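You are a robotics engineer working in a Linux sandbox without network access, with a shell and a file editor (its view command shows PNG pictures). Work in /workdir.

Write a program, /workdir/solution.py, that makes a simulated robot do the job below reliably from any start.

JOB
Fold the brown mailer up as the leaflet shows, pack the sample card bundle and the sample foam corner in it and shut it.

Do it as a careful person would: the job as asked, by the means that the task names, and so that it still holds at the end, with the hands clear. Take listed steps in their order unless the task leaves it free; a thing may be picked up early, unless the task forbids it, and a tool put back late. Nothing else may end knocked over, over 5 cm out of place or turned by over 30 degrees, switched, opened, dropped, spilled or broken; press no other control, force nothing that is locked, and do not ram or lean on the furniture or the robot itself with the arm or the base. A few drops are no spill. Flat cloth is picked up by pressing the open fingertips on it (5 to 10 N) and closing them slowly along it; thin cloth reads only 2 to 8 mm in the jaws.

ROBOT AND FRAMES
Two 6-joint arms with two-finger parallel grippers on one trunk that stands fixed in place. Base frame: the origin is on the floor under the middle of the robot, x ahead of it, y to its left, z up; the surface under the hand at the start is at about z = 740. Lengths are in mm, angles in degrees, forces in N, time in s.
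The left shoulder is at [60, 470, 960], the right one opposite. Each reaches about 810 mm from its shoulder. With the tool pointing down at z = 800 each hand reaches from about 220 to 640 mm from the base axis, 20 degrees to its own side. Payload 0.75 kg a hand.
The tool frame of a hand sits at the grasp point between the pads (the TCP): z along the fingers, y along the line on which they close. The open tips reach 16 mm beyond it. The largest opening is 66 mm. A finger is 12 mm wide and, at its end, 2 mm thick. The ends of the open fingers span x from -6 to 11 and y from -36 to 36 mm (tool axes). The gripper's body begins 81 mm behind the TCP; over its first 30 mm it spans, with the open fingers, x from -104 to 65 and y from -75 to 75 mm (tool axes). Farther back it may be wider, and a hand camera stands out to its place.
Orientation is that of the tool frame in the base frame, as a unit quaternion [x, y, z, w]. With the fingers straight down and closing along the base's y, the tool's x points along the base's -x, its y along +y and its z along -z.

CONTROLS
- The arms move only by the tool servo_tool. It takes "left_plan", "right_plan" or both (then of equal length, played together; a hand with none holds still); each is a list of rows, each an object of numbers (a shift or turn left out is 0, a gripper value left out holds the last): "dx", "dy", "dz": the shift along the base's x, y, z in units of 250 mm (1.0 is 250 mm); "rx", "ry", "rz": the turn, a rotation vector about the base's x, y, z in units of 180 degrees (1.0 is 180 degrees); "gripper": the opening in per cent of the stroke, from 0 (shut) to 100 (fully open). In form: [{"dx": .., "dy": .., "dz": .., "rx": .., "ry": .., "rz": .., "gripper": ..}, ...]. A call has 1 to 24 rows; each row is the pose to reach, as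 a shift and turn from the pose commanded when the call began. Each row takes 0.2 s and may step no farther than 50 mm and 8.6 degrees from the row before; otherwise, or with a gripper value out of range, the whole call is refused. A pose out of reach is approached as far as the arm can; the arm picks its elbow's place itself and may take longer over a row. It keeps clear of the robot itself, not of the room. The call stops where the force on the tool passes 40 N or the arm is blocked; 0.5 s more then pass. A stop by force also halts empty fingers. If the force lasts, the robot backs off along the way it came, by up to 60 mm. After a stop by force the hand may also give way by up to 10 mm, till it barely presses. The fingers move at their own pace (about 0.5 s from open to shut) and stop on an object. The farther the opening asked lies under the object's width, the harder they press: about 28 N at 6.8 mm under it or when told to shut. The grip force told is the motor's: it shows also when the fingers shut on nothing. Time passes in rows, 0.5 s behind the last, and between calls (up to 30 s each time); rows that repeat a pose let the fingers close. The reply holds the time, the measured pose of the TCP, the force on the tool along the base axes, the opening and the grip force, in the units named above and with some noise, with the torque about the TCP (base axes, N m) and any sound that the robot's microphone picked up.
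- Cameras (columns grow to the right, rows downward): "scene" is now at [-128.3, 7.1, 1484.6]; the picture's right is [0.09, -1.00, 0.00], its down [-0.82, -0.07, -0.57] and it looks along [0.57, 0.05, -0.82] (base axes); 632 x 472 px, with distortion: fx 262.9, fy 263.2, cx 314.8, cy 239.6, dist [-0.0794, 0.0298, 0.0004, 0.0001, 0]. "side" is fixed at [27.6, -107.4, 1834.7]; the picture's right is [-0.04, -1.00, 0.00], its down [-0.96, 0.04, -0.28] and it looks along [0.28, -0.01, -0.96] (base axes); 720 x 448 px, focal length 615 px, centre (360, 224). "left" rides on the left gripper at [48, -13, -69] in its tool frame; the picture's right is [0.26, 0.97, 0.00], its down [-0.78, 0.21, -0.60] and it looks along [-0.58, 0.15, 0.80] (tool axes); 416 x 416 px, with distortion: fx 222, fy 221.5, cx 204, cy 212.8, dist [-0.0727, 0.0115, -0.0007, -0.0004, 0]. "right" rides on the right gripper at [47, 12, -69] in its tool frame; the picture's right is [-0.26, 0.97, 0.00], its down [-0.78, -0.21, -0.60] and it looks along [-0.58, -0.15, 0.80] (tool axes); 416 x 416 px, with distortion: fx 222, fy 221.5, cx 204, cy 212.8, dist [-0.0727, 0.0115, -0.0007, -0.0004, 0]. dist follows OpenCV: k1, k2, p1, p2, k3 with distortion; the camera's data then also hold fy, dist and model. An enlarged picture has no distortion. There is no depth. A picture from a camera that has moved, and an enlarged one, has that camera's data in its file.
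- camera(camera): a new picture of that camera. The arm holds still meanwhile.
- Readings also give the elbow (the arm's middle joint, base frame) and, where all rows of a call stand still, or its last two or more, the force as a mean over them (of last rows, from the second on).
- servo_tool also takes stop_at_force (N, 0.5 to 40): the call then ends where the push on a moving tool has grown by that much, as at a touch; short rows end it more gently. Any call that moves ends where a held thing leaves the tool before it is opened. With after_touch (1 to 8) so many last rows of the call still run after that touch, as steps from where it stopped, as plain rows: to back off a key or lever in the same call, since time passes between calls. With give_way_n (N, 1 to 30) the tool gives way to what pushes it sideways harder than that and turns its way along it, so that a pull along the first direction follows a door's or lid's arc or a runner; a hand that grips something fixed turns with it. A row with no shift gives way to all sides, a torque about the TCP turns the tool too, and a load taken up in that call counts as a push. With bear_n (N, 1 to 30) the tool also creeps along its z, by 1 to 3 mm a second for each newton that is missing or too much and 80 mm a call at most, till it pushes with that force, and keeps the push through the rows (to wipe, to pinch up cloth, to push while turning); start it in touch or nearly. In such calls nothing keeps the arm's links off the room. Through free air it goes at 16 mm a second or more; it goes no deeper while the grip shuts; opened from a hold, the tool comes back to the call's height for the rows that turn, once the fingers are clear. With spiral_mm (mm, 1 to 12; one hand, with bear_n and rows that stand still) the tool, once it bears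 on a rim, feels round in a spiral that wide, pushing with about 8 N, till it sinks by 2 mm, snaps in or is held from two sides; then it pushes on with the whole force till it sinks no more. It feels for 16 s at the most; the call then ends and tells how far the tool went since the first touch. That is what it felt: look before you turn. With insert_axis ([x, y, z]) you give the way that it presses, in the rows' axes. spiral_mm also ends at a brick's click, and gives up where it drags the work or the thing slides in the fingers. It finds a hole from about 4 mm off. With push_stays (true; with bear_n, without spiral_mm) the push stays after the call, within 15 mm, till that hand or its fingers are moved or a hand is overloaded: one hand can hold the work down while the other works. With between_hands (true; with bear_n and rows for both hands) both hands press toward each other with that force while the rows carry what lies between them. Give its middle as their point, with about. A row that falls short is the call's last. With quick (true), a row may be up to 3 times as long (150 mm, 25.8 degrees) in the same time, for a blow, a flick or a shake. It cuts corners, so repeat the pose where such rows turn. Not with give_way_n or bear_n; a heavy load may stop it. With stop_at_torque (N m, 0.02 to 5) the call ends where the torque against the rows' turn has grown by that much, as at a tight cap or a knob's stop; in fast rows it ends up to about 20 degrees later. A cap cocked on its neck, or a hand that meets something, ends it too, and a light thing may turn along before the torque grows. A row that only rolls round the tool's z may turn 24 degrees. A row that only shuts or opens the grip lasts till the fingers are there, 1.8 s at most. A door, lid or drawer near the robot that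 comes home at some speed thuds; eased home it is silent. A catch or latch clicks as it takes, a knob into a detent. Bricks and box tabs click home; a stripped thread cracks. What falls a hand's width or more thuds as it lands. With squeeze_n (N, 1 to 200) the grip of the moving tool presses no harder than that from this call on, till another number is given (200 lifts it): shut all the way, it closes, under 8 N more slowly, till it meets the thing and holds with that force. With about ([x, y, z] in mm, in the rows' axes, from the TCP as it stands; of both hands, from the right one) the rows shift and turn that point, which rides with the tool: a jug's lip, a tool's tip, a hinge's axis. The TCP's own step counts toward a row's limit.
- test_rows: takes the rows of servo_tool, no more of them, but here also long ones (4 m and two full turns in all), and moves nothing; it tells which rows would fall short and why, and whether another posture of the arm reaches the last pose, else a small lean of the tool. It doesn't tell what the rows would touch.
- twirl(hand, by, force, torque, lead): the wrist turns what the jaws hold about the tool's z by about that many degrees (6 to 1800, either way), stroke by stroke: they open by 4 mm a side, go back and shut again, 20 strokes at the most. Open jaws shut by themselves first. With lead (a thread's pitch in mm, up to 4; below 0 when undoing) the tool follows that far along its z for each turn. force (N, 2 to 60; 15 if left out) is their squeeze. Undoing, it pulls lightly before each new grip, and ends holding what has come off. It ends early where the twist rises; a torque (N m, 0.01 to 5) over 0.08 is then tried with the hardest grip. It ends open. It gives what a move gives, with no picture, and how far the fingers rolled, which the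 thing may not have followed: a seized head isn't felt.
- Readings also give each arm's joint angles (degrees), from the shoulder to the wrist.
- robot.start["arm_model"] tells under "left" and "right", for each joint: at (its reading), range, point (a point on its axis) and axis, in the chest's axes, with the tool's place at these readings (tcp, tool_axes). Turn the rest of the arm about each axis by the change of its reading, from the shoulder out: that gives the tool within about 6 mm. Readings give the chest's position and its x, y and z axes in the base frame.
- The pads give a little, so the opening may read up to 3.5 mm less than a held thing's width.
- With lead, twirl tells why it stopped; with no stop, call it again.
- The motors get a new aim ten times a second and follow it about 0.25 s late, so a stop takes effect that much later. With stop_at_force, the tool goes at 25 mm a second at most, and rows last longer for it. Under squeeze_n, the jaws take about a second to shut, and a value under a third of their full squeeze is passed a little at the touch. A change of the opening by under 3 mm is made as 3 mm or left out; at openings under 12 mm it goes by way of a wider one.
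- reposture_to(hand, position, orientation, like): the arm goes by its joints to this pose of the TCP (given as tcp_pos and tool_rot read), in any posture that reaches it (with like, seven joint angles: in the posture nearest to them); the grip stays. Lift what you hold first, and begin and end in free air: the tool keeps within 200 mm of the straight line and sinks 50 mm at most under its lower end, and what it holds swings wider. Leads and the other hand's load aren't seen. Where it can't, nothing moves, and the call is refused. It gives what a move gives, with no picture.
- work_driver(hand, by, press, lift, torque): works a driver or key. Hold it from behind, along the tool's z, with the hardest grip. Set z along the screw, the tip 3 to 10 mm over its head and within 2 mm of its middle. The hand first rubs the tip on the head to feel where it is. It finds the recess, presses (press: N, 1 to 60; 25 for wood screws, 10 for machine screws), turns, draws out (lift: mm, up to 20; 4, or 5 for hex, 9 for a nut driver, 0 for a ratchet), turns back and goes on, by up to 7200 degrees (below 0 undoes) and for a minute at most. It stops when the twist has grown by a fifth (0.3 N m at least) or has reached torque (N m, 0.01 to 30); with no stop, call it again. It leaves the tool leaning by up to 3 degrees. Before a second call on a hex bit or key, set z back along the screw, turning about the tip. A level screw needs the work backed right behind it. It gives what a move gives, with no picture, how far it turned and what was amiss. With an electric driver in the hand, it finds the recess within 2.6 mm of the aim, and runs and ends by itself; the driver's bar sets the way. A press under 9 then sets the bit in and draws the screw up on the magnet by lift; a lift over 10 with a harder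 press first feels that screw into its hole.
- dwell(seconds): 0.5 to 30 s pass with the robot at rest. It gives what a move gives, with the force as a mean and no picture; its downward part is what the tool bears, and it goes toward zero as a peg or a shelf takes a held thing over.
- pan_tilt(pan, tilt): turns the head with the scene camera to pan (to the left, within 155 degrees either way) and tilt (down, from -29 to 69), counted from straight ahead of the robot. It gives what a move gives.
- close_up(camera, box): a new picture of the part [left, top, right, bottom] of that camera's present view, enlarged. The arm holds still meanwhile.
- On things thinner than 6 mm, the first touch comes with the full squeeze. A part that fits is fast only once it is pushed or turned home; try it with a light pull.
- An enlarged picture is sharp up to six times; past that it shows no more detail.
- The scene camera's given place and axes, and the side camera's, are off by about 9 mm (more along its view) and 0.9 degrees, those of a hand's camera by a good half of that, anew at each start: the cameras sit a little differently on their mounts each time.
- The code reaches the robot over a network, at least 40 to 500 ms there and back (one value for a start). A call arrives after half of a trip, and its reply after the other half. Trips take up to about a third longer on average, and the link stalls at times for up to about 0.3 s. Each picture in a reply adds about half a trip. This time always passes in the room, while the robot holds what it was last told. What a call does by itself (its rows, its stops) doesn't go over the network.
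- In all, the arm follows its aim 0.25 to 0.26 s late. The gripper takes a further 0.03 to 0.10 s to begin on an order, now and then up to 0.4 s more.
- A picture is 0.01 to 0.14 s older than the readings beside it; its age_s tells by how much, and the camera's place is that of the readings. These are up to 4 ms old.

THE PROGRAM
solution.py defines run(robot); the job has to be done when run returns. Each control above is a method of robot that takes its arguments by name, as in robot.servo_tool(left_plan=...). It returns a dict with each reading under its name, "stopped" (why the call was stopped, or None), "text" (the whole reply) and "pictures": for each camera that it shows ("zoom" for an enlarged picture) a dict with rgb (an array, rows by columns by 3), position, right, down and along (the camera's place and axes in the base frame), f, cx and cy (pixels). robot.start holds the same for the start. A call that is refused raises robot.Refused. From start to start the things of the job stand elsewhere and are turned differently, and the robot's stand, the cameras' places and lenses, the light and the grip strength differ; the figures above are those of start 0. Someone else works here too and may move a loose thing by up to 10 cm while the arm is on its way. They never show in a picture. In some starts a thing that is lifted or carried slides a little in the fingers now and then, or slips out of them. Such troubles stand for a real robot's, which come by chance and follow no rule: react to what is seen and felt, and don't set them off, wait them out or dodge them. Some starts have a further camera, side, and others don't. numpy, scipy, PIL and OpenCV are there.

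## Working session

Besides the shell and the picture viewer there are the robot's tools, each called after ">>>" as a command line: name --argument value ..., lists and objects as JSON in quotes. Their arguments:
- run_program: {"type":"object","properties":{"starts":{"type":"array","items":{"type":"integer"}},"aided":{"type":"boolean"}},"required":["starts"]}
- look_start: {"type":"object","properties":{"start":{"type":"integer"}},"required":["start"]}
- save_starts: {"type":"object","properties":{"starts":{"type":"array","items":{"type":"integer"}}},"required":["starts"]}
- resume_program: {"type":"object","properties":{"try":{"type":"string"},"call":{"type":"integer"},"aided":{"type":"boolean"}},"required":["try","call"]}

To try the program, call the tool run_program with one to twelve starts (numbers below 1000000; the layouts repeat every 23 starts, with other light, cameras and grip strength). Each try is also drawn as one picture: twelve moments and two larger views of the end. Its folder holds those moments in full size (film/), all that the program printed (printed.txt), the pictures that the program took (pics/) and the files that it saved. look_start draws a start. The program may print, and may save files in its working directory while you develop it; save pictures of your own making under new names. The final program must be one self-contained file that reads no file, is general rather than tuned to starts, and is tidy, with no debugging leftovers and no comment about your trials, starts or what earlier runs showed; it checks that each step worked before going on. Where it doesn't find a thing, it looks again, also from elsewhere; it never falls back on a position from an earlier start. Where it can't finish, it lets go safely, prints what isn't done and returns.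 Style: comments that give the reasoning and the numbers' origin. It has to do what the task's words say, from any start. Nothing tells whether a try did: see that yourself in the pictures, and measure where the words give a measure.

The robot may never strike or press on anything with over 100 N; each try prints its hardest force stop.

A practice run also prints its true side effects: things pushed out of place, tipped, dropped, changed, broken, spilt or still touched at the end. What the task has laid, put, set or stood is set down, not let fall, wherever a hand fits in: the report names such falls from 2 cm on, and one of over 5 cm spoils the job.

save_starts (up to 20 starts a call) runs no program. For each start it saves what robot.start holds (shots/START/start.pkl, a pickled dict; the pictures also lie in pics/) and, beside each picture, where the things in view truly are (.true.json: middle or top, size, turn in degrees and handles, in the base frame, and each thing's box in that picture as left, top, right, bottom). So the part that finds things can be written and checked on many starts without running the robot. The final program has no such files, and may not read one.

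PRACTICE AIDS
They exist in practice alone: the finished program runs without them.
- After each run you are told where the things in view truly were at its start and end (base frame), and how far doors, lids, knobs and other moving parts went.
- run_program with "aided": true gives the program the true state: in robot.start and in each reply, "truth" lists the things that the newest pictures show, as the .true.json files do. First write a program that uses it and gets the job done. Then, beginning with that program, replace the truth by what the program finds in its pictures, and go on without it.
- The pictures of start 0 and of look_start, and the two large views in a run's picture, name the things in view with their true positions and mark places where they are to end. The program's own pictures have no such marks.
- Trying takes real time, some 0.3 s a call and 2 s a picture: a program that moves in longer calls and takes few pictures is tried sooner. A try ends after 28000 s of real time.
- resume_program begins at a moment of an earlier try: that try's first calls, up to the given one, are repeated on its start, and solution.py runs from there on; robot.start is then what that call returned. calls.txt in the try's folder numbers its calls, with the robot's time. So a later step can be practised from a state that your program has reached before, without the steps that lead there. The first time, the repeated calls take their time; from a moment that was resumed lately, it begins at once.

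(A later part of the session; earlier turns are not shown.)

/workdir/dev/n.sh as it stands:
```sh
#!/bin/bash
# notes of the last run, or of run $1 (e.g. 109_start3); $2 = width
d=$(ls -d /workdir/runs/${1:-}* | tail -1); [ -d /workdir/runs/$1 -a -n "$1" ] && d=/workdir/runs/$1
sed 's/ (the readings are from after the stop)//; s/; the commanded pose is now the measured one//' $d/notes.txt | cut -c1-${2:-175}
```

```bash
cd /workdir; for s in 2 5 9 14 16 19 20; do echo == $s; dev/n.sh 113_start$s 170 | awk '/CK packed/{f=1} f'; done
```

```text
== 2
CK packed 592
  45 l[-75,-21,63] w0 F[3,2,25] r[105,41,88] w35 F[1,2,2] | li=85 lt=95 ri=86 rw=46 [337,13,-91,1] 
  85 l[-75,-20,64] w0 F[0,1,26] r[84,41,98] w54 F[3,-1,0] | li=85 lt=95 lid=3 ri=86 rw=90 [337,13,-91,1] 
  132 l[-76,-21,63] w0 F[1,2,26] r[58,52,104] w49 F[3,-3,-1] | li=85 lt=95 lid=-6 ri=86 rw=134 [337,13,-91,1] 
  pinched l[-76,-20,63] w0 F[-1,0,28] r[50,59,105] w6 F[6,-3,2] | li=85 lt=95 ri=86 rw=172 [342,16,-88,1] 
#624 look 345 17 -89 (+4 -0 +0 t0) rw=104/95 
  45 l[-110,45,89] w36 F[-3,2,-1] r[75,-22,63] w0 F[-1,1,25] | li=85 lw=48 ri=85 rt=95 rw=95 [341,17,-88,0] 
  85 l[-83,43,97] w55 F[-2,-1,0] r[75,-22,63] w0 F[-1,1,25] | li=85 lw=94 lid=3 ri=85 rt=95 rw=95 [341,17,-88,0] 
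  132 l[-57,51,103] w48 F[-3,-2,1] r[74,-22,63] w0 F[-1,1,25] | li=85 lw=131 ri=85 rt=95 rw=95 [341,17,-89,0] 
  pinched l[-51,61,104] w6 F[-3,-2,1] r[74,-22,63] w0 F[0,0,27] | li=85 lw=172 ri=86 rt=95 rw=95 [344,15,-90,0] 
  75 l[-51,55,100] w9 F[-4,-3,12] | flap=60 li=85 lw=172 lid=20 rw=95 [344,15,-90,4] 
  118 l[-52,58,101] w6 F[0,1,11] r[15,13,151] w0 F[-1,-2,1] | flap=121 li=85 lw=172 lid=1 rw=95 [346,13,-88,0] 
#677 look 354 8 -89 (+4 -0 -0 t0) flap=64/nan 
CK wings 677
  0/104 l[-86,-11,68] w0 F[1,2,21] r[15,43,164] w49 F[2,-3,3] | flap=106 li=85 lid=3 rw=95 [350,8,-89,0] 
  22/113 l[-86,-12,68] w0 F[3,4,21] r[14,9,141] w42 F[-2,1,3] | flap=115 li=85 lid=25 rw=95 [350,8,-89,0] 
  50/118 l[-86,-11,68] w0 F[4,2,20] r[14,-16,100] w49 F[3,-5,10] | flap=115 li=85 lid=53 ri=86 rw=95 [350,8,-89,0] 
STOP 696 stopped in row 1 (right hand): the held thing left the tool
  67/112 l[-87,-11,68] w0 F[5,3,22] r[13,-22,84] w45 F[-3,-1,8] | flap=115 li=85 lid=70 ri=86 rw=95 [352,9,-90,0] 
  80 l[-87,-11,68] w0 F[2,2,23] r[26,-30,70] w56 F[1,0,5] | flap=90 li=85 lid=90 ri=86 rw=95 [352,9,-90,0] 
  90 l[-87,-10,68] w0 F[2,2,21] r[25,-33,68] w65 F[5,-1,28] | flap=88 li=85 lid=92 ri=86 rw=95 [352,10,-89,0] 
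  left l[-145,-17,94] w0 F[0,1,-2] r[26,-34,68] w65 F[5,-1,27] | flap=88 li=85 lid=92 ri=86 rw=95 [352,10,-89,0] 
#711 look 354 9 -90 (+3 -0 -1 t0)  
    shut? 0.96 0.0 0.16
CK shut 711
== 5
CK packed 598
  45 l[-75,-21,62] w0 F[1,0,25] r[109,46,89] w35 F[4,4,0] | li=86 lt=95 rw=26 [336,11,-93,0] 
  85 l[-75,-22,63] w0 F[-3,-2,30] r[91,50,96] w53 F[11,2,1] | li=86 lt=95 rw=33 [332,10,-95,0] 
  132 l[-75,-22,63] w0 F[1,0,24] r[52,47,105] w48 F[1,-1,3] | li=86 lt=95 lid=31 rw=17 [329,10,-97,0] 
  pinched l[-75,-22,63] w0 F[0,0,26] r[48,52,102] w0 F[2,-2,1] | li=86 lt=95 lid=8 rw=38 [330,10,-97,0] 
    TROUBLE the right wing has slipped off the finger
#634 look 320 11 -102 (-1 +2 +0 t0) rw=16/18 
    drag (-75, -24, 65) (75, -24, 65)
#645 look 343 11 -91 (+0 +1 +0 t0)  
  45 l[-74,-20,63] w0 F[1,1,23] r[110,45,89] w36 F[2,2,-2] | li=85 lt=95 rw=48 [342,9,-92,0] 
  85 l[-75,-21,62] w0 F[2,1,24] r[85,43,96] w54 F[1,-1,-1] | li=85 lt=95 lid=4 rw=93 [341,9,-92,0] 
  132 l[-75,-21,62] w0 F[1,1,23] r[57,52,104] w48 F[3,-2,1] | li=85 lt=95 lid=-2 rw=136 [341,9,-92,0] 
  pinched l[-75,-21,62] w0 F[-1,-1,25] r[51,59,104] w6 F[3,-2,2] | li=85 lt=95 lid=0 rw=172 [344,11,-91,0] 
#675 look 346 12 -90 (+3 +0 +1 t0) rw=108/95 
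  45 l[-109,45,89] w36 F[-2,4,-1] r[76,-21,62] w0 F[-2,1,24] | li=85 lw=45 ri=85 rt=95 rw=95 [342,11,-91,0] 
  85 l[-83,41,97] w54 F[-3,-1,-2] r[75,-21,63] w0 F[-1,1,25] | li=85 lw=94 lid=5 ri=85 rt=95 rw=95 [342,11,-90,0] 
  132 l[-57,51,104] w48 F[-3,-2,1] r[75,-21,63] w0 F[0,1,24] | li=85 lw=136 ri=85 rt=95 rw=95 [342,11,-91,0] 
  pinched l[-49,59,104] w6 F[-6,-4,5] r[76,-21,63] w0 F[0,1,26] | li=85 lw=172 ri=85 rt=95 rw=95 [345,9,-92,0] 
  75 l[-49,55,99] w10 F[-2,-1,8] | flap=60 li=85 lw=172 lid=27 rt=94 rw=95 [343,11,-94,9] 
  118 l[-49,59,101] w7 F[0,1,10] r[18,13,152] w0 F[1,-1,2] | flap=119 li=85 lw=172 lid=12 rt=94 rw=95 [342,11,-94,6] 
#730 look 356 6 -95 (+5 +1 +1 t0) flap=66/nan ~ rw=108/95
CK wings 730
  0/104 l[-86,-11,67] w0 F[2,1,21] r[14,36,159] w49 F[-1,0,3] | flap=107 li=85 rt=94 rw=95 [351,5,-96,0] 
  22/113 l[-86,-11,67] w0 F[0,1,19] r[16,7,137] w43 F[2,-2,6] | flap=115 li=85 lid=24 rt=94 rw=95 [351,5,-96,0] 
  50/118 l[-86,-10,67] w0 F[0,1,21] r[13,-15,102] w49 F[5,-5,7] | flap=115 li=85 lid=51 ri=85 rt=94 rw=95 [351,5,-96,0] 
  67/112 l[-86,-10,67] w0 F[2,1,20] r[14,-21,84] w52 F[-2,-1,9] | flap=115 li=85 lid=64 ri=85 rt=94 rw=95 [351,5,-96,0] 
  80 l[-86,-10,68] w0 F[1,0,22] r[20,-28,77] w57 F[-1,2,4] | flap=95 li=85 lid=84 rt=94 rw=95 [351,5,-96,0] 
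  90 l[-86,-10,67] w0 F[1,2,19] r[24,-32,67] w65 F[3,1,21] | flap=88 li=85 lid=91 rt=94 rw=95 [352,5,-96,0] 
  left l[-143,-12,95] w0 F[0,1,-2] r[24,-32,68] w66 F[2,1,23] | flap=88 li=85 lid=91 ri=85 rt=94 rw=95 [352,5,-96,0] 
#763 look 352 5 -95 (+3 +1 +1 t0)  ~ rw=108/95
    shut? 0.94 0.0 0.16
CK shut 763
== 9
CK packed 623
  45 l[-75,-19,63] w0 F[0,1,25] r[106,42,89] w36 F[1,1,2] | li=86 lt=94 rw=48 [338,-41,-92,0] 
  85 l[-75,-19,63] w0 F[0,0,25] r[84,41,97] w54 F[2,0,-2] | li=86 lt=94 rw=94 [337,-41,-92,0] 
  132 l[-75,-19,63] w0 F[-1,1,25] r[58,53,103] w48 F[3,-3,0] | li=86 lt=94 lid=-5 rw=139 [337,-41,-92,0] 
  pinched l[-75,-19,63] w0 F[-1,0,27] r[50,57,103] w6 F[4,-3,2] | li=86 lt=94 rw=172 [340,-39,-90,0] 
#656 look 343 -37 -90 (+3 +1 +0 t0) rw=95/94 
  45 l[-109,45,89] w36 F[-2,2,-1] r[76,-20,63] w0 F[-1,2,24] | li=86 lw=50 ri=85 rt=95 [339,-38,-90,0] 
  85 l[-83,41,95] w54 F[-3,-1,-2] r[76,-20,63] w0 F[0,2,24] | li=86 lw=94 ri=85 rt=95 [339,-38,-90,0] 
  132 l[-57,53,106] w48 F[-3,-2,1] r[76,-20,63] w0 F[0,1,24] | li=86 lw=136 ri=85 rt=95 [339,-38,-90,0] 
  pinched l[-50,60,107] w6 F[-4,-2,1] r[76,-19,63] w0 F[1,0,26] | li=86 lw=172 ri=86 rt=94 [341,-39,-91,0] 
  75 l[-50,56,105] w7 F[-4,-2,10] | flap=77 li=86 lw=172 lid=10 [342,-41,-91,2] 
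  118 l[-50,56,104] w6 F[-2,-1,10] r[14,14,155] w0 F[-1,1,4] | flap=120 li=86 lw=172 [342,-41,-91,0] 
#708 look 350 -46 -92 (+3 +0 +0 t0) flap=60/61 
CK wings 708
  0/104 l[-88,-10,67] w0 F[3,2,22] r[14,38,161] w49 F[1,-1,3] | flap=105 li=86 lid=5 [347,-46,-92,0] 
  22/113 l[-88,-10,67] w0 F[3,2,20] r[14,7,138] w42 F[2,-2,4] | flap=115 li=86 lid=25 [347,-46,-92,0] 
  50/118 l[-88,-10,67] w0 F[3,2,21] r[14,-16,101] w49 F[4,-4,10] | flap=115 li=86 lid=52 ri=86 [347,-46,-92,0] 
  67/112 l[-88,-10,67] w0 F[2,2,21] r[14,-24,82] w48 F[-1,-4,6] | flap=112 li=86 lid=70 ri=86 [347,-46,-92,0] 
  80 l[-88,-10,67] w0 F[1,1,22] r[22,-30,75] w56 F[0,0,3] | flap=96 li=86 lid=83 [347,-46,-92,0] 
  90 l[-88,-10,67] w0 F[3,3,19] r[24,-34,67] w66 F[2,1,21] | flap=88 li=86 lid=91 [347,-46,-92,0] 
  left l[-147,-10,96] w0 F[0,1,-3] r[24,-33,68] w66 F[3,1,21] | flap=88 li=86 lid=91 ri=86 [347,-46,-92,0] 
#739 look 346 -47 -93 (+3 -0 -0 t0)  
    shut? 0.96 0.0 0.17
CK shut 739
== 14
CK packed 641
  45 l[-77,-20,62] w0 F[1,3,23] r[104,42,90] w35 F[1,1,1] | li=85 lt=95 rw=45 [336,11,-91,0] 
  85 l[-77,-21,62] w0 F[0,2,25] r[84,41,96] w54 F[3,-2,1] | li=85 lt=95 rw=94 [335,11,-92,0] 
  132 l[-77,-21,62] w0 F[1,1,24] r[58,55,105] w48 F[3,-2,0] | li=85 lt=95 lid=-4 rw=141 [336,11,-91,0] 
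  pinched l[-77,-21,62] w0 F[-1,3,25] r[48,58,105] w6 F[5,-4,3] | li=85 lt=95 rw=172 [340,13,-89,0] 
#675 look 342 14 -88 (+3 +0 +1 t0) rw=104/97 
  45 l[-108,44,89] w36 F[-2,3,-2] r[77,-20,62] w0 F[1,2,26] | li=85 lw=45 ri=85 rt=95 rw=97 [338,13,-88,0] 
  85 l[-84,44,97] w55 F[-2,-1,-2] r[77,-19,63] w0 F[-1,1,25] | li=85 lw=97 ri=85 rt=95 rw=97 [337,14,-87,0] 
  132 l[-58,53,103] w48 F[-3,-3,1] r[77,-20,63] w0 F[-1,2,24] | li=85 lw=142 ri=85 rt=95 rw=97 [337,13,-87,0] 
  pinched l[-51,56,103] w6 F[-4,-3,4] r[77,-20,63] w0 F[0,2,26] | li=85 lw=172 ri=85 rt=95 rw=97 [340,12,-90,0] 
  75 l[-50,49,100] w9 F[-1,-3,10] | flap=64 li=85 lw=172 lid=17 rt=94 rw=97 [341,12,-89,3] 
  118 l[-51,53,101] w7 F[4,3,7] r[13,16,157] w0 F[4,-4,14] | flap=116 li=85 lw=172 lid=11 rt=94 rw=97 [342,12,-89,3] 
#730 look 352 10 -91 (+3 +2 +0 t0) flap=65/nan 
CK wings 730
  0/104 l[-88,-10,66] w0 F[1,2,20] r[14,38,162] w50 F[3,-3,3] | flap=105 li=85 lid=6 rt=94 rw=97 [349,9,-91,0] 
  22/113 l[-88,-10,66] w0 F[1,2,20] r[14,9,140] w42 F[-3,0,4] | flap=115 li=85 lid=25 rt=94 rw=97 [349,9,-91,0] 
  50/118 l[-88,-11,65] w0 F[1,1,20] r[15,-13,101] w49 F[3,-5,11] | flap=115 li=85 lt=94 lid=54 ri=85 rt=94 rw=97 [350,9,-90,0] 
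  67/112 l[-88,-11,65] w0 F[1,1,22] r[15,-23,82] w49 F[0,-2,7] | flap=111 li=85 lt=94 lid=70 rw=97 [350,9,-90,0] 
  80 l[-88,-11,65] w0 F[-1,2,20] r[23,-29,74] w56 F[2,0,4] | flap=94 li=85 lt=94 lid=86 rw=97 [350,9,-90,0] 
  90 l[-88,-11,65] w0 F[1,3,19] r[23,-30,69] w66 F[2,1,21] | flap=88 li=85 lt=94 lid=91 rw=97 [350,9,-90,0] 
  left l[-145,-11,93] w0 F[0,2,-2] r[24,-30,68] w66 F[1,2,23] | flap=88 li=85 lid=91 ri=85 rw=97 [350,9,-90,0] 
#762 look 349 8 -90 (+2 +1 +1 t0)  
    shut? 0.94 0.0 0.17
CK shut 762
== 16
CK packed 698
  45 l[-75,-20,62] w0 F[-1,1,26] r[109,44,89] w36 F[3,3,-1] | li=85 lt=95 ri=86 rw=44 [337,8,-91,1] 
  85 l[-75,-20,63] w0 F[1,1,25] r[86,44,95] w54 F[2,-2,1] | li=85 lt=95 ri=86 rw=91 [336,9,-91,0] 
  132 l[-75,-20,63] w0 F[0,0,24] r[57,54,104] w48 F[3,-2,0] | li=85 lt=95 ri=86 rw=143 [337,9,-91,0] 
  pinched l[-75,-20,63] w0 F[0,0,26] r[49,57,103] w6 F[4,-2,1] | li=85 lt=95 ri=86 rw=172 [340,11,-89,0] 
#729 look 345 14 -89 (+5 +1 +0 t0) rw=112/94 
  45 l[-107,43,89] w36 F[-1,3,-1] r[76,-20,64] w0 F[2,-1,27] | li=85 lw=54 ri=86 rt=94 rw=94 [339,13,-88,0] 
  85 l[-85,44,97] w54 F[-1,0,-1] r[76,-20,64] w0 F[2,-1,28] | li=85 lw=25 ri=86 rt=94 rw=94 [339,13,-88,0] 
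  132 l[-57,52,104] w48 F[0,-1,1] r[76,-20,64] w0 F[2,-1,27] | li=85 lw=25 ri=86 rt=94 rw=94 [339,13,-88,0] 
  pinched l[-52,59,103] w2 F[-5,-2,3] r[76,-20,64] w0 F[2,-1,28] | li=86 ri=86 rt=94 rw=94 [342,12,-90,0] 
    TROUBLE the left wing has slipped off the finger
STOP 755 stopped in row 6 (left hand): the held thing left the tool
#762 look 332 19 -82 (+6 +1 +0 t0) flap=8/0 ~ lw=12/-0 rw=112/94
    drag (-75, -24, 65) (75, -24, 65)
#772 look 348 4 -90 (+4 +1 -1 t0)  ~ lw=12/-0 rw=112/94
  45 l[-108,44,89] w36 F[-2,3,-2] r[75,-21,64] w0 F[0,0,26] | lw=51 ri=84 rt=95 rw=94 [342,4,-88,0] 
  85 l[-84,43,97] w54 F[-2,-1,1] r[76,-22,64] w0 F[-1,1,24] | lw=94 ri=84 rt=95 rw=94 [342,4,-88,0] 
  132 l[-57,52,102] w48 F[-3,-2,1] r[76,-22,64] w0 F[-1,1,25] | lw=138 ri=84 rt=95 rw=94 [342,3,-88,0] 
  pinched l[-49,58,103] w6 F[-6,-2,3] r[76,-21,63] w0 F[1,1,26] | lw=172 ri=84 rt=95 rw=94 [345,2,-90,0] 
  75 l[-49,55,102] w6 F[-3,-2,12] | flap=85 lw=172 lid=4 rt=95 rw=94 [345,1,-90,0] 
  118 l[-49,56,102] w6 F[-1,0,12] r[15,17,154] w0 F[-1,0,3] | flap=122 lw=172 rt=95 rw=94 [346,1,-89,0] 
#827 look 346 -3 -90 (-7 +1 +0 t0) flap=68/nan ~ rw=112/94
CK wings 827
    drag (-75, -24, 65) (75, -24, 65)
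#837 look 359 18 -89 (+6 +1 +0 t0)  ~ rw=112/94
    drag (-75, -24, 65) (75, -24, 65)
#847 look 336 7 -90 (+5 +1 +0 t0)  ~ rw=112/94
  0/104 l[-88,-9,67] w0 F[2,4,21] r[14,53,165] w49 F[1,-1,5] | back=90 flap=113 li=86 lid=2 rt=94 rw=94 [330,6,-90,0] 
  22/113 l[-87,-9,67] w0 F[3,4,20] r[14,7,141] w42 F[-2,-2,5] | back=90 flap=115 li=86 lid=20 rt=94 rw=94 [330,6,-90,0] 
  50/118 l[-88,-8,67] w0 F[1,2,22] r[13,-14,100] w49 F[-2,-4,4] | flap=115 li=86 lid=55 ri=85 rt=94 rw=94 [332,7,-89,0] 
  67/112 l[-88,-9,67] w0 F[0,1,22] r[16,-19,87] w51 F[-3,-1,4] | flap=115 li=86 lid=63 ri=85 rw=94 [332,7,-89,0] 
  80 l[-88,-9,67] w0 F[1,2,22] r[26,-32,68] w56 F[1,1,4] | flap=88 li=86 lid=91 rw=94 [332,7,-89,0] 
  90 l[-88,-9,67] w0 F[1,2,21] r[26,-33,68] w65 F[7,-1,30] | flap=88 li=86 lid=92 rw=94 [333,7,-88,0] 
  left l[-145,-10,95] w0 F[1,1,-2] r[26,-34,67] w66 F[6,-1,28] | flap=88 li=86 lid=92 ri=85 rw=94 [333,7,-88,0] 
#883 look 334 7 -88 (+4 +2 +1 t0)  ~ rw=112/94
    shut? 0.94 0.0 0.16
CK shut 883
== 19
CK packed 607
  45 l[-76,-24,61] w0 F[2,0,21] r[105,40,88] w36 F[2,0,1] | li=85 lt=95 ri=86 rw=50 [343,17,-92,1] 
  85 l[-76,-24,61] w0 F[0,0,22] r[85,42,98] w54 F[3,0,-1] | li=85 lt=95 ri=86 rw=91 [343,17,-92,1] 
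  132 l[-77,-23,62] w0 F[-1,0,23] r[56,54,106] w48 F[1,2,-2] | li=85 lt=95 lid=-4 ri=86 rw=141 [343,17,-92,1] 
  pinched l[-77,-23,61] w0 F[-1,0,23] r[48,58,105] w6 F[6,-3,4] | li=85 lt=95 ri=86 rw=172 [348,20,-89,0] 
#641 look 344 18 -90 (-3 -3 -0 t0) rw=108/94 
  45 l[-110,45,89] w36 F[-3,3,-2] r[75,-19,64] w0 F[0,1,26] | li=86 lw=43 ri=85 rt=95 rw=94 [345,21,-89,1] 
  85 l[-85,43,95] w54 F[-3,-2,0] r[76,-19,63] w0 F[-1,2,24] | li=86 lw=92 ri=85 rt=95 rw=94 [343,22,-88,0] 
  132 l[-57,52,104] w48 F[-2,-2,1] r[76,-19,64] w0 F[-1,1,25] | li=86 lw=140 ri=85 rt=95 rw=94 [343,22,-88,0] 
  pinched l[-49,56,104] w6 F[-4,-2,4] r[76,-19,64] w0 F[0,0,26] | li=86 lw=172 ri=85 rt=95 rw=94 [347,20,-90,0] 
  75 l[-49,50,101] w9 F[-3,-4,11] | flap=61 li=86 lw=172 lid=19 rw=94 [347,20,-90,5] 
  118 l[-49,52,102] w7 F[-1,0,9] r[14,13,156] w0 F[1,-3,2] | flap=119 li=86 lw=172 lid=4 rw=94 [347,19,-90,0] 
#694 look 352 12 -94 (-2 -3 -1 t0) flap=65/nan ~ rw=108/94
CK wings 694
  0/104 l[-88,-12,66] w0 F[1,1,19] r[15,39,160] w49 F[3,-3,3] | flap=107 li=86 rw=94 [354,15,-93,0] 
  22/113 l[-87,-12,66] w0 F[1,3,19] r[14,9,141] w43 F[-2,1,3] | flap=115 li=86 lid=20 rw=94 [354,15,-93,0] 
  50/118 l[-87,-12,66] w0 F[2,2,19] r[13,-18,101] w48 F[2,-3,2] | flap=113 li=86 lid=56 ri=85 rw=94 [354,15,-93,0] 
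STOP 716 stopped in row 1 (right hand): the held thing left the tool
  67/112 l[-87,-12,66] w0 F[1,0,21] r[15,-21,83] w48 F[-3,-4,7] | flap=114 li=86 lid=70 ri=85 rw=94 [355,15,-93,0] 
  80 l[-87,-12,66] w0 F[0,0,22] r[23,-27,73] w56 F[-1,0,4] | flap=92 li=86 lid=87 rw=94 [355,15,-93,0] 
  90 l[-87,-12,66] w0 F[0,1,20] r[23,-28,68] w65 F[1,2,23] | flap=88 li=86 lid=92 rw=94 [355,15,-93,0] 
  left l[-145,-16,93] w0 F[1,1,-2] r[23,-29,69] w65 F[1,1,24] | flap=88 li=86 lid=92 ri=85 rw=94 [355,15,-93,0] 
#732 look 350 10 -94 (-2 -3 +0 t0)  ~ rw=108/94
    shut? 0.94 0.0 0.16
CK shut 732
== 20
CK packed 626
  45 l[-75,-20,63] w0 F[2,3,24] r[105,43,90] w36 F[2,-2,2] | li=85 lt=95 rw=48 [342,17,-90,0] 
  85 l[-76,-21,63] w0 F[1,2,25] r[85,44,96] w54 F[3,-1,1] | li=85 lt=95 rw=94 [341,17,-90,0] 
  132 l[-76,-21,63] w0 F[1,2,25] r[57,52,105] w48 F[2,-4,1] | li=85 lt=95 lid=-5 rw=140 [342,17,-90,0] 
  pinched l[-76,-20,63] w0 F[0,1,25] r[49,55,104] w6 F[4,-3,3] | li=85 lt=95 rw=172 [344,18,-88,0] 
#660 look 343 15 -90 (-1 -5 -2 t0) rw=104/98 
  45 l[-109,44,88] w36 F[-2,4,-2] r[75,-21,63] w0 F[0,0,26] | li=85 lt=94 lw=49 ri=86 rt=95 rw=98 [343,20,-88,0] 
  85 l[-84,41,96] w54 F[-2,-1,0] r[75,-21,63] w0 F[0,0,25] | li=85 lt=94 lw=93 lid=3 ri=85 rt=95 rw=98 [343,20,-88,0] 
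  132 l[-57,51,104] w48 F[-2,-3,1] r[75,-21,63] w0 F[-1,1,26] | li=85 lt=94 lw=135 ri=85 rt=95 rw=98 [343,20,-88,0] 
  pinched l[-48,56,104] w6 F[-5,-2,2] r[75,-21,63] w0 F[0,0,26] | li=85 lt=94 lw=172 ri=85 rt=95 rw=98 [345,19,-89,0] 
  75 l[-48,50,102] w8 F[-4,-2,11] | flap=75 li=85 lt=94 lw=172 lid=10 rw=98 [345,18,-89,1] 
  118 l[-49,54,102] w6 F[3,4,10] r[12,15,159] w0 F[5,-4,16] | flap=116 li=85 lw=172 lid=4 rw=98 [346,18,-88,2] 
#714 look 352 10 -91 (-1 -5 -1 t0) flap=68/nan 
CK wings 714
  0/104 l[-87,-11,68] w0 F[1,1,22] r[14,57,166] w49 F[2,-2,7] | back=90 flap=115 li=85 lid=4 rw=97 [353,15,-90,0] 
  22/113 l[-87,-11,68] w0 F[1,1,22] r[12,6,139] w42 F[2,-7,7] | back=86 flap=115 li=85 lid=38 rw=97 [353,15,-90,0] 
  50/118 l[-87,-11,67] w0 F[0,2,23] r[16,-10,101] w46 F[1,-5,3] | flap=115 li=85 lt=95 lid=57 ri=86 rw=97 [360,16,-86,0] 
  67/112 l[-87,-11,67] w0 F[1,1,24] r[18,-21,83] w47 F[6,-1,2] | flap=104 li=86 lt=95 lid=70 rw=97 [361,16,-86,0] 
  80 l[-87,-11,67] w0 F[0,2,22] r[13,-41,76] w56 F[3,0,3] | flap=95 li=86 lt=95 lid=85 rw=97 [361,16,-86,0] 
  90 l[-87,-11,67] w0 F[1,3,21] r[14,-44,68] w65 F[2,2,18] | flap=88 li=86 lt=95 lid=91 rw=97 [361,16,-86,0] 
  left l[-146,-13,96] w0 F[0,1,-2] r[15,-44,68] w66 F[2,1,18] | flap=88 li=86 lid=91 ri=86 rw=97 [361,16,-86,0] 
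#754 look 360 11 -87 (-1 -5 -1 t0)  
    shut? 0.96 0.0 0.14
CK shut 754
```

```bash
cd /workdir; cat src/b_model.py src/c_vision.py
```

```text
# ---------------------------------------------------------------- the mailer
# Mailer frame: origin under the middle of the base, X along it to the right, Y toward the lid.
BOARD = 3.0
HALF_X, HALF_Y = 93.2, 56.6          # creases of the side walls and of the front and back wall


def make_panels():
    """The flat blank's panels: parent, crease and outline in mm; 'cut' lists the free edges."""
    panels = {}

    def add(name, parent, crease, outward, outline, cut):
        panels[name] = dict(parent=parent, crease=np.array([*crease, BOARD / 2]),
                            axis=np.cross([*outward, 0], [0, 0, 1.0]), outline=np.array(outline, float), cut=cut)

    def arc(x, y, r, first, last, n):
        return [(x + r * np.cos(a), y + r * np.sin(a)) for a in np.radians(np.linspace(first, last, n))]

    add('base', None, (0, 0), (1, 0), [(-93.2, -56.6), (93.2, -56.6), (93.2, 56.6), (-93.2, 56.6)], [])
    add('front', 'base', (0, -56.6), (0, -1),
        [(-90, -56.6), (-90, -119)] + arc(0, -119, 11, 180, 0, 5) + [(90, -119), (90, -56.6)], range(1, 7))
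    add('back', 'base', (0, 56.6), (0, 1), [(90, 56.6), (90, 119.5), (-90, 119.5), (-90, 56.6)], [])
    add('lid', 'back', (0, 119.5), (0, 1), [(82, 119.5), (82, 229), (-82, 229), (-82, 119.5)], [])
    add('flap', 'lid', (0, 229), (0, 1),
        [(78, 229)] + arc(58, 267, 20, 0, 90, 4) + arc(-58, 267, 20, 90, 180, 4) + [(-78, 229)], range(9))
    for hand, s in SIDE.items():
        def add_side(name, parent, x, outline, cut):
            add(f'{hand} {name}', parent, (s * x, 0), (s, 0), [(s * a, b) for a, b in outline], cut)

        add_side('outer', 'base', 93.2, [(93.2, -58), (156.3, -58), (156.3, 58), (93.2, 58)], [0, 2])
        add_side('top', f'{hand} outer', 156.3, [(156.3, -54), (163.1, -54), (163.1, 54), (156.3, 54)], [])
        add_side('inner', f'{hand} top', 163.1,
                 [(163.1, -54)] + [(225.4, y) for y in (-51, -42, -18, 18, 42, 51)] + [(163.1, 54)], [0, 1, 3, 5, 6])
        for t, wall in ((-1, 'front'), (1, 'back')):
            add_side(f'{wall} ear', wall, 90,
                     [(90, t * 59.5), (143, t * 59.5), (143, t * 101), (118, t * 115), (90, t * 117)], range(4))
        add_side('wing', 'lid', 82,
                 [(82, 121.5), (100, 126), (116, 136), (129, 151), (137, 168), (137, 203), (82, 223)], range(6))
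    return panels


PANELS = make_panels()


class Mailer:
    """Where the mailer lies and how far each crease is folded (degrees, inward)."""

    def __init__(self, x, y, yaw, folds=None):
        self.x, self.y, self.yaw = x, y, yaw
        self.folds = {name: 0.0 for name in PANELS if name != 'base'} | (folds or {})

    def but(self, folds=None):
        return Mailer(self.x, self.y, self.yaw, self.folds | (folds or {}))

    def toward(self, goal, part):
        return Mailer(self.x + part * (goal.x - self.x), self.y + part * (goal.y - self.y),
                      self.yaw + part * wrap(goal.yaw - self.yaw), self.folds)

    def off(self, other):
        """The larger of the shift and of what the turn makes at the side walls, in mm."""
        return max(np.hypot(other.x - self.x, other.y - self.y), 120 * np.radians(abs(wrap(other.yaw - self.yaw))))

    @property
    def axes(self):
        return yawed(self.yaw)

    def world(self, point):
        return np.asarray(point, float) @ self.axes.T + [self.x, self.y, 0]

    def local(self, point):
        return (np.asarray(point, float) - [self.x, self.y, 0]) @ self.axes

    def placed(self):
        """For each panel the rotation and shift that carry it from the flat blank into the room."""
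        out = {'base': (self.axes, np.array([self.x, self.y, 0.0]))}
        for name, fold in self.folds.items():
            panel = PANELS[name]
            R, t = out[panel['parent']]
            Q = spin(panel['axis'] * np.radians(fold))
            out[name] = (R @ Q, t + R @ (panel['crease'] - Q @ panel['crease']))
        return out

    def on(self, name, x, y):
        """Mailer-frame place of the point of a panel that lies at x, y in the flat blank."""
        R, t = self.placed()[name]
        return self.local(R @ [x, y, BOARD / 2] + t)


# ---------------------------------------------------------------- pictures
class View:
    """A picture with its camera, and maps of how brown and how bright it is and of where the robot is."""

    def __init__(self, picture, gains=(1, 1, 1)):
        self.data = picture
        self.position = picture['position'] - TABLE
        self.axes = Rotation.from_matrix(np.c_[picture['right'], picture['down'], picture['along']]).as_matrix()
        self.rgb = cv2.GaussianBlur(picture['rgb'] * np.float32(gains), (0, 0), 0.7)
        self.size = np.array(self.rgb.shape[1::-1])
        self.bright = self.rgb.sum(2)
        self.brown = (self.rgb[..., 0] - self.rgb[..., 2]) / (self.bright + 60)
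        # The robot is black or dark grey; the opening spares the board's thin dark edges.
        dark = (self.bright < 130) | ((self.bright < 260) & (np.ptp(self.rgb, axis=2) < 0.04 * self.bright + 3))
        kernel = np.ones((5, 5), np.uint8)
        self.robot = cv2.dilate(cv2.morphologyEx(dark.astype(np.uint8), cv2.MORPH_OPEN, kernel), kernel).astype(np.float32)

    def moved(self, change):
        """The same picture with its camera shifted by change[:3] and turned by change[3:]."""
        return self.at(self.position + change[:3], spin(change[3:]) @ self.axes)

    def at(self, position, axes):
        view = object.__new__(View)
        view.__dict__.update(self.__dict__, position=position, axes=axes)
        return view

    def project(self, points):
        d = (np.asarray(points, float) - self.position) @ self.axes
        depth = np.maximum(d[..., 2], 0.4 * np.linalg.norm(d, axis=-1))     # keeps what is behind out of the picture
        x, y = d[..., 0] / depth, d[..., 1] / depth
        if 'dist' in self.data:
            k1, k2, p1, p2, k3 = self.data['dist']
            r2 = x * x + y * y
            gain = 1 + r2 * (k1 + r2 * (k2 + r2 * k3))
            x, y = (x * gain + 2 * p1 * x * y + p2 * (r2 + 2 * x * x),
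                    y * gain + 2 * p2 * x * y + p1 * (r2 + 2 * y * y))
        f = self.data['f']
        return np.stack([self.data['cx'] + f * x, self.data['cy'] + self.data.get('fy', f) * y], -1)

    def scale(self, mailer):
        """Pixels per mm at the mailer."""
        return self.data['f'] / np.linalg.norm(self.position - mailer.world([0, 0, 0]))

    def inside(self, pixels):
        return ((pixels > 2) & (pixels < self.size - 3)).all(-1)


def sample(image, pixels):
    pixels = pixels.astype(np.float32)
    return cv2.remap(image, pixels[..., 0], pixels[..., 1], cv2.INTER_LINEAR, borderMode=cv2.BORDER_REPLICATE)


def make_edges(spacing=4.0):
    """Points along all panel edges: panel number, place in the flat blank, outward direction, is it a cut edge."""
    rows = []
    for number, panel in enumerate(PANELS.values()):
        corners = panel['outline']
        sense = np.sign(cv2.contourArea(corners.astype(np.float32), True))
        for i, (a, b) in enumerate(zip(corners, np.roll(corners, -1, 0))):
            along, count = unit(b - a), max(1, int(np.linalg.norm(b - a) / spacing))
            for part in (np.arange(count) + 0.5) / count:
                rows.append([number, *(a + part * (b - a)), BOARD / 2, sense * along[1], -sense * along[0], 0, i in panel['cut']])
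    rows = np.array(rows, float)
    return rows[:, 0].astype(int), rows[:, 1:4], rows[:, 4:7], rows[:, 7] > 0


EDGE_PANEL, EDGE_PLACE, EDGE_OUTWARD, EDGE_CUT = make_edges()


def edge_points(mailer, eye):
    """The edge points in the room and their directions: on the face turned to the eye, but on the outside of a wall."""
    placed = list(mailer.placed().values())
    R = np.array([p[0] for p in placed])[EDGE_PANEL]
    points = np.einsum('nij,nj->ni', R, EDGE_PLACE) + np.array([p[1] for p in placed])[EDGE_PANEL]
    normal = R[:, :, 2] * np.sign(((eye - points) * R[:, :, 2]).sum(1))[:, None]
    face = np.where(np.abs(R[:, 2:, 2]) < 0.4, -R[:, :, 2], normal)
    return points + face * BOARD / 2, np.einsum('nij,nj->ni', R, EDGE_OUTWARD), normal


def first_hit(mailer, eye, points):
    """For the rays from the eye through the points: the first panel met (or -1), and how far beyond the point."""
    rays = points - eye
    nearest, panel_hit = np.full(len(points), np.inf), np.full(len(points), -1)
    for number, (name, (R, t)) in enumerate(mailer.placed().items()):
        origin, d = (eye - t) @ R, rays @ R
        reach = (BOARD / 2 - origin[2]) / np.where(np.abs(d[:, 2]) < 1e-9, 1e-9, d[:, 2])
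        x, y = (origin[:2] + reach[:, None] * d[:, :2]).T[..., None]
        a = PANELS[name]['outline']
        b = np.roll(a, -1, 0)
        crossing = ((a[:, 1] > y) != (b[:, 1] > y)) & (x < a[:, 0] + (y - a[:, 1]) * (b[:, 0] - a[:, 0]) / (b[:, 1] - a[:, 1] + 1e-9))
        hit = (crossing.sum(1) % 2 == 1) & (reach > 0) & (reach < nearest)
        nearest[hit], panel_hit[hit] = reach[hit], number
    return panel_hit, (nearest - 1) * np.linalg.norm(rays, axis=1)


def seen_edges(view, mailer):
    """The edge points that the view should show: numbers, pixels, outward picture directions, is it the outline."""
    points, outward, normal = edge_points(mailer, view.position)
    pixels = view.project(points)
    along = view.project(points + np.cross(normal, outward)) - pixels
    across = np.c_[along[:, 1], -along[:, 0]] / (np.linalg.norm(along, axis=1, keepdims=True) + 1e-9)
    across *= np.sign(((view.project(points + outward) - pixels) * across).sum(1))[:, None]
    ray = points - view.position
    ray /= np.linalg.norm(ray, axis=1, keepdims=True)
    aside = across @ view.axes[:, :2].T
    front, depth = first_hit(mailer, view.position, points - 2 * outward)
    visible = view.inside(pixels) & ((front == EDGE_PANEL) | (depth > -3)) & (np.abs((ray * normal).sum(1)) > 0.06)
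    behind = first_hit(mailer, view.position, points + 5 * aside)[0]
    chosen = np.flatnonzero(visible & (np.linalg.norm(along, axis=1) > 0.05))
    return chosen, pixels[chosen], across[chosen], behind[chosen] < 0


def find_outline(view, pixels, across, reach):
    """Looks across the expected outline, up to reach pixels, for the step from brown to not brown."""
    steps = np.arange(-reach - 1.5, reach + 1.6, 0.5)
    line = pixels[:, None] + across[:, None] * steps[:, None]
    brown = sample(view.brown, line)
    free = (sample(view.robot, line) < 0.1) & view.inside(line)
    fall, steps = (brown[:, :-6] - brown[:, 6:]) * free[:, 3:-3], steps[3:-3]
    best = (np.minimum(fall, 0.25) * (1 - 0.3 * np.abs(steps) / reach) + 0.1 * fall).argmax(1).clip(2, len(steps) - 3)
    near = np.take_along_axis(fall, best[:, None] + np.arange(-2, 3), 1)
    weight = near.clip(0) ** 4 + 1e-12
    offset = steps[best] + 0.5 * weight @ np.arange(-2, 3) / weight.sum(1)
    found = (near[:, 2] > 0.07) & (near[:, 0] > 0) & (near[:, 4] > 0)
    return pixels + across * offset[:, None], found, free[:, len(steps) // 2 + 3]


def fit_outline(scene, spread, reaches):
    """Fits parameters so that the model's outline lies on the pictured one.

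    scene(parameters) gives the view and the mailer; spread is how far each parameter may be expected to be from
    zero. Returns the parameters, their information matrix, the number of outline points that agree, and their share.
    """
    spread = np.asarray(spread, float)
    x, prior = np.zeros(len(spread)), np.diag(spread ** -2)
    for reach in reaches:
        view, mailer = scene(x)
        chosen, pixels, across, outline = seen_edges(view, mailer)
        if outline.sum() < 10:
            return x, prior, 0, 0.0
        target, found, free = find_outline(view, pixels[outline], across[outline], reach)
        chosen, target, across = chosen[outline][found], target[found], across[outline][found]

        def misses(parameters):
            v, m = scene(parameters)
            return ((v.project(edge_points(m, v.position)[0][chosen]) - target) * across).sum(1)

        miss = misses(x)
        slope = np.stack([(misses(x + d) - miss) / d.sum() for d in np.diag(spread / 100)], 1)
        step = np.zeros(len(x))
        for k in range(5):
            # Cauchy weights with a shrinking scale: stray matches count less and less.
            scale = max(reach / (2 + 2 * k), 0.6)
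            weight = 0.25 / (scale ** 2 + (miss + slope @ step) ** 2)
            information = slope.T @ (slope * weight[:, None]) + prior
            step = -np.linalg.solve(information, slope.T @ (weight * miss) + prior @ x)
        x = x + step
    agree = int((np.abs(miss + slope @ step) < 1.5).sum())
    return x, information, agree, agree / max(free.sum(), agree, 1)


def carried(name):
    """A panel and all that hang on it."""
    names = [name]
    for other, panel in PANELS.items():
        if panel['parent'] in names:
            names.append(other)
    return names


def contrast(view, scale):
    """Structure tensor (xx, xy, yy) of the colours' logarithms, per mm; scale is in pixels per mm."""
    logs = cv2.GaussianBlur(np.log(view.rgb + 20), (0, 0), 0.5 * scale)
    dy, dx = np.gradient(logs * scale, axis=(0, 1))
    return cv2.GaussianBlur(np.dstack([(dx * dx).mean(2), (dx * dy).mean(2), (dy * dy).mean(2)]), (0, 0), 1.0 * scale)


def edge_support(view, tensor, mailer, name):
    """How well the picture bears out the free edges and the outline of a panel and of what hangs on it."""
    chosen, pixels, across, outline = seen_edges(view, mailer)
    keep = np.isin(EDGE_PANEL[chosen], [list(PANELS).index(n) for n in carried(name)]) & (EDGE_CUT[chosen] | outline)
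    if not keep.any():
        return 0.0
    pixels, (nx, ny), outline = pixels[keep, None], across[keep].T, outline[keep]
    xx, xy, yy = sample(tensor, pixels)[:, 0].T
    sharp = np.sqrt(np.maximum(xx * nx * nx + 2 * xy * nx * ny + yy * ny * ny, 0))
    gap = across[keep, None] * 3.5 * view.scale(mailer)
    inner, outer = sample(view.brown, pixels - gap)[:, 0], sample(view.brown, pixels + gap)[:, 0]
    support = np.minimum(sharp / 0.06, 1) + outline * np.clip((inner - outer) / 0.12, 0, 1) - 0.5 * (1 + outline) - (inner < 0.04)
    return float(support @ (sample(view.robot, pixels)[:, 0] < 0.1))
```

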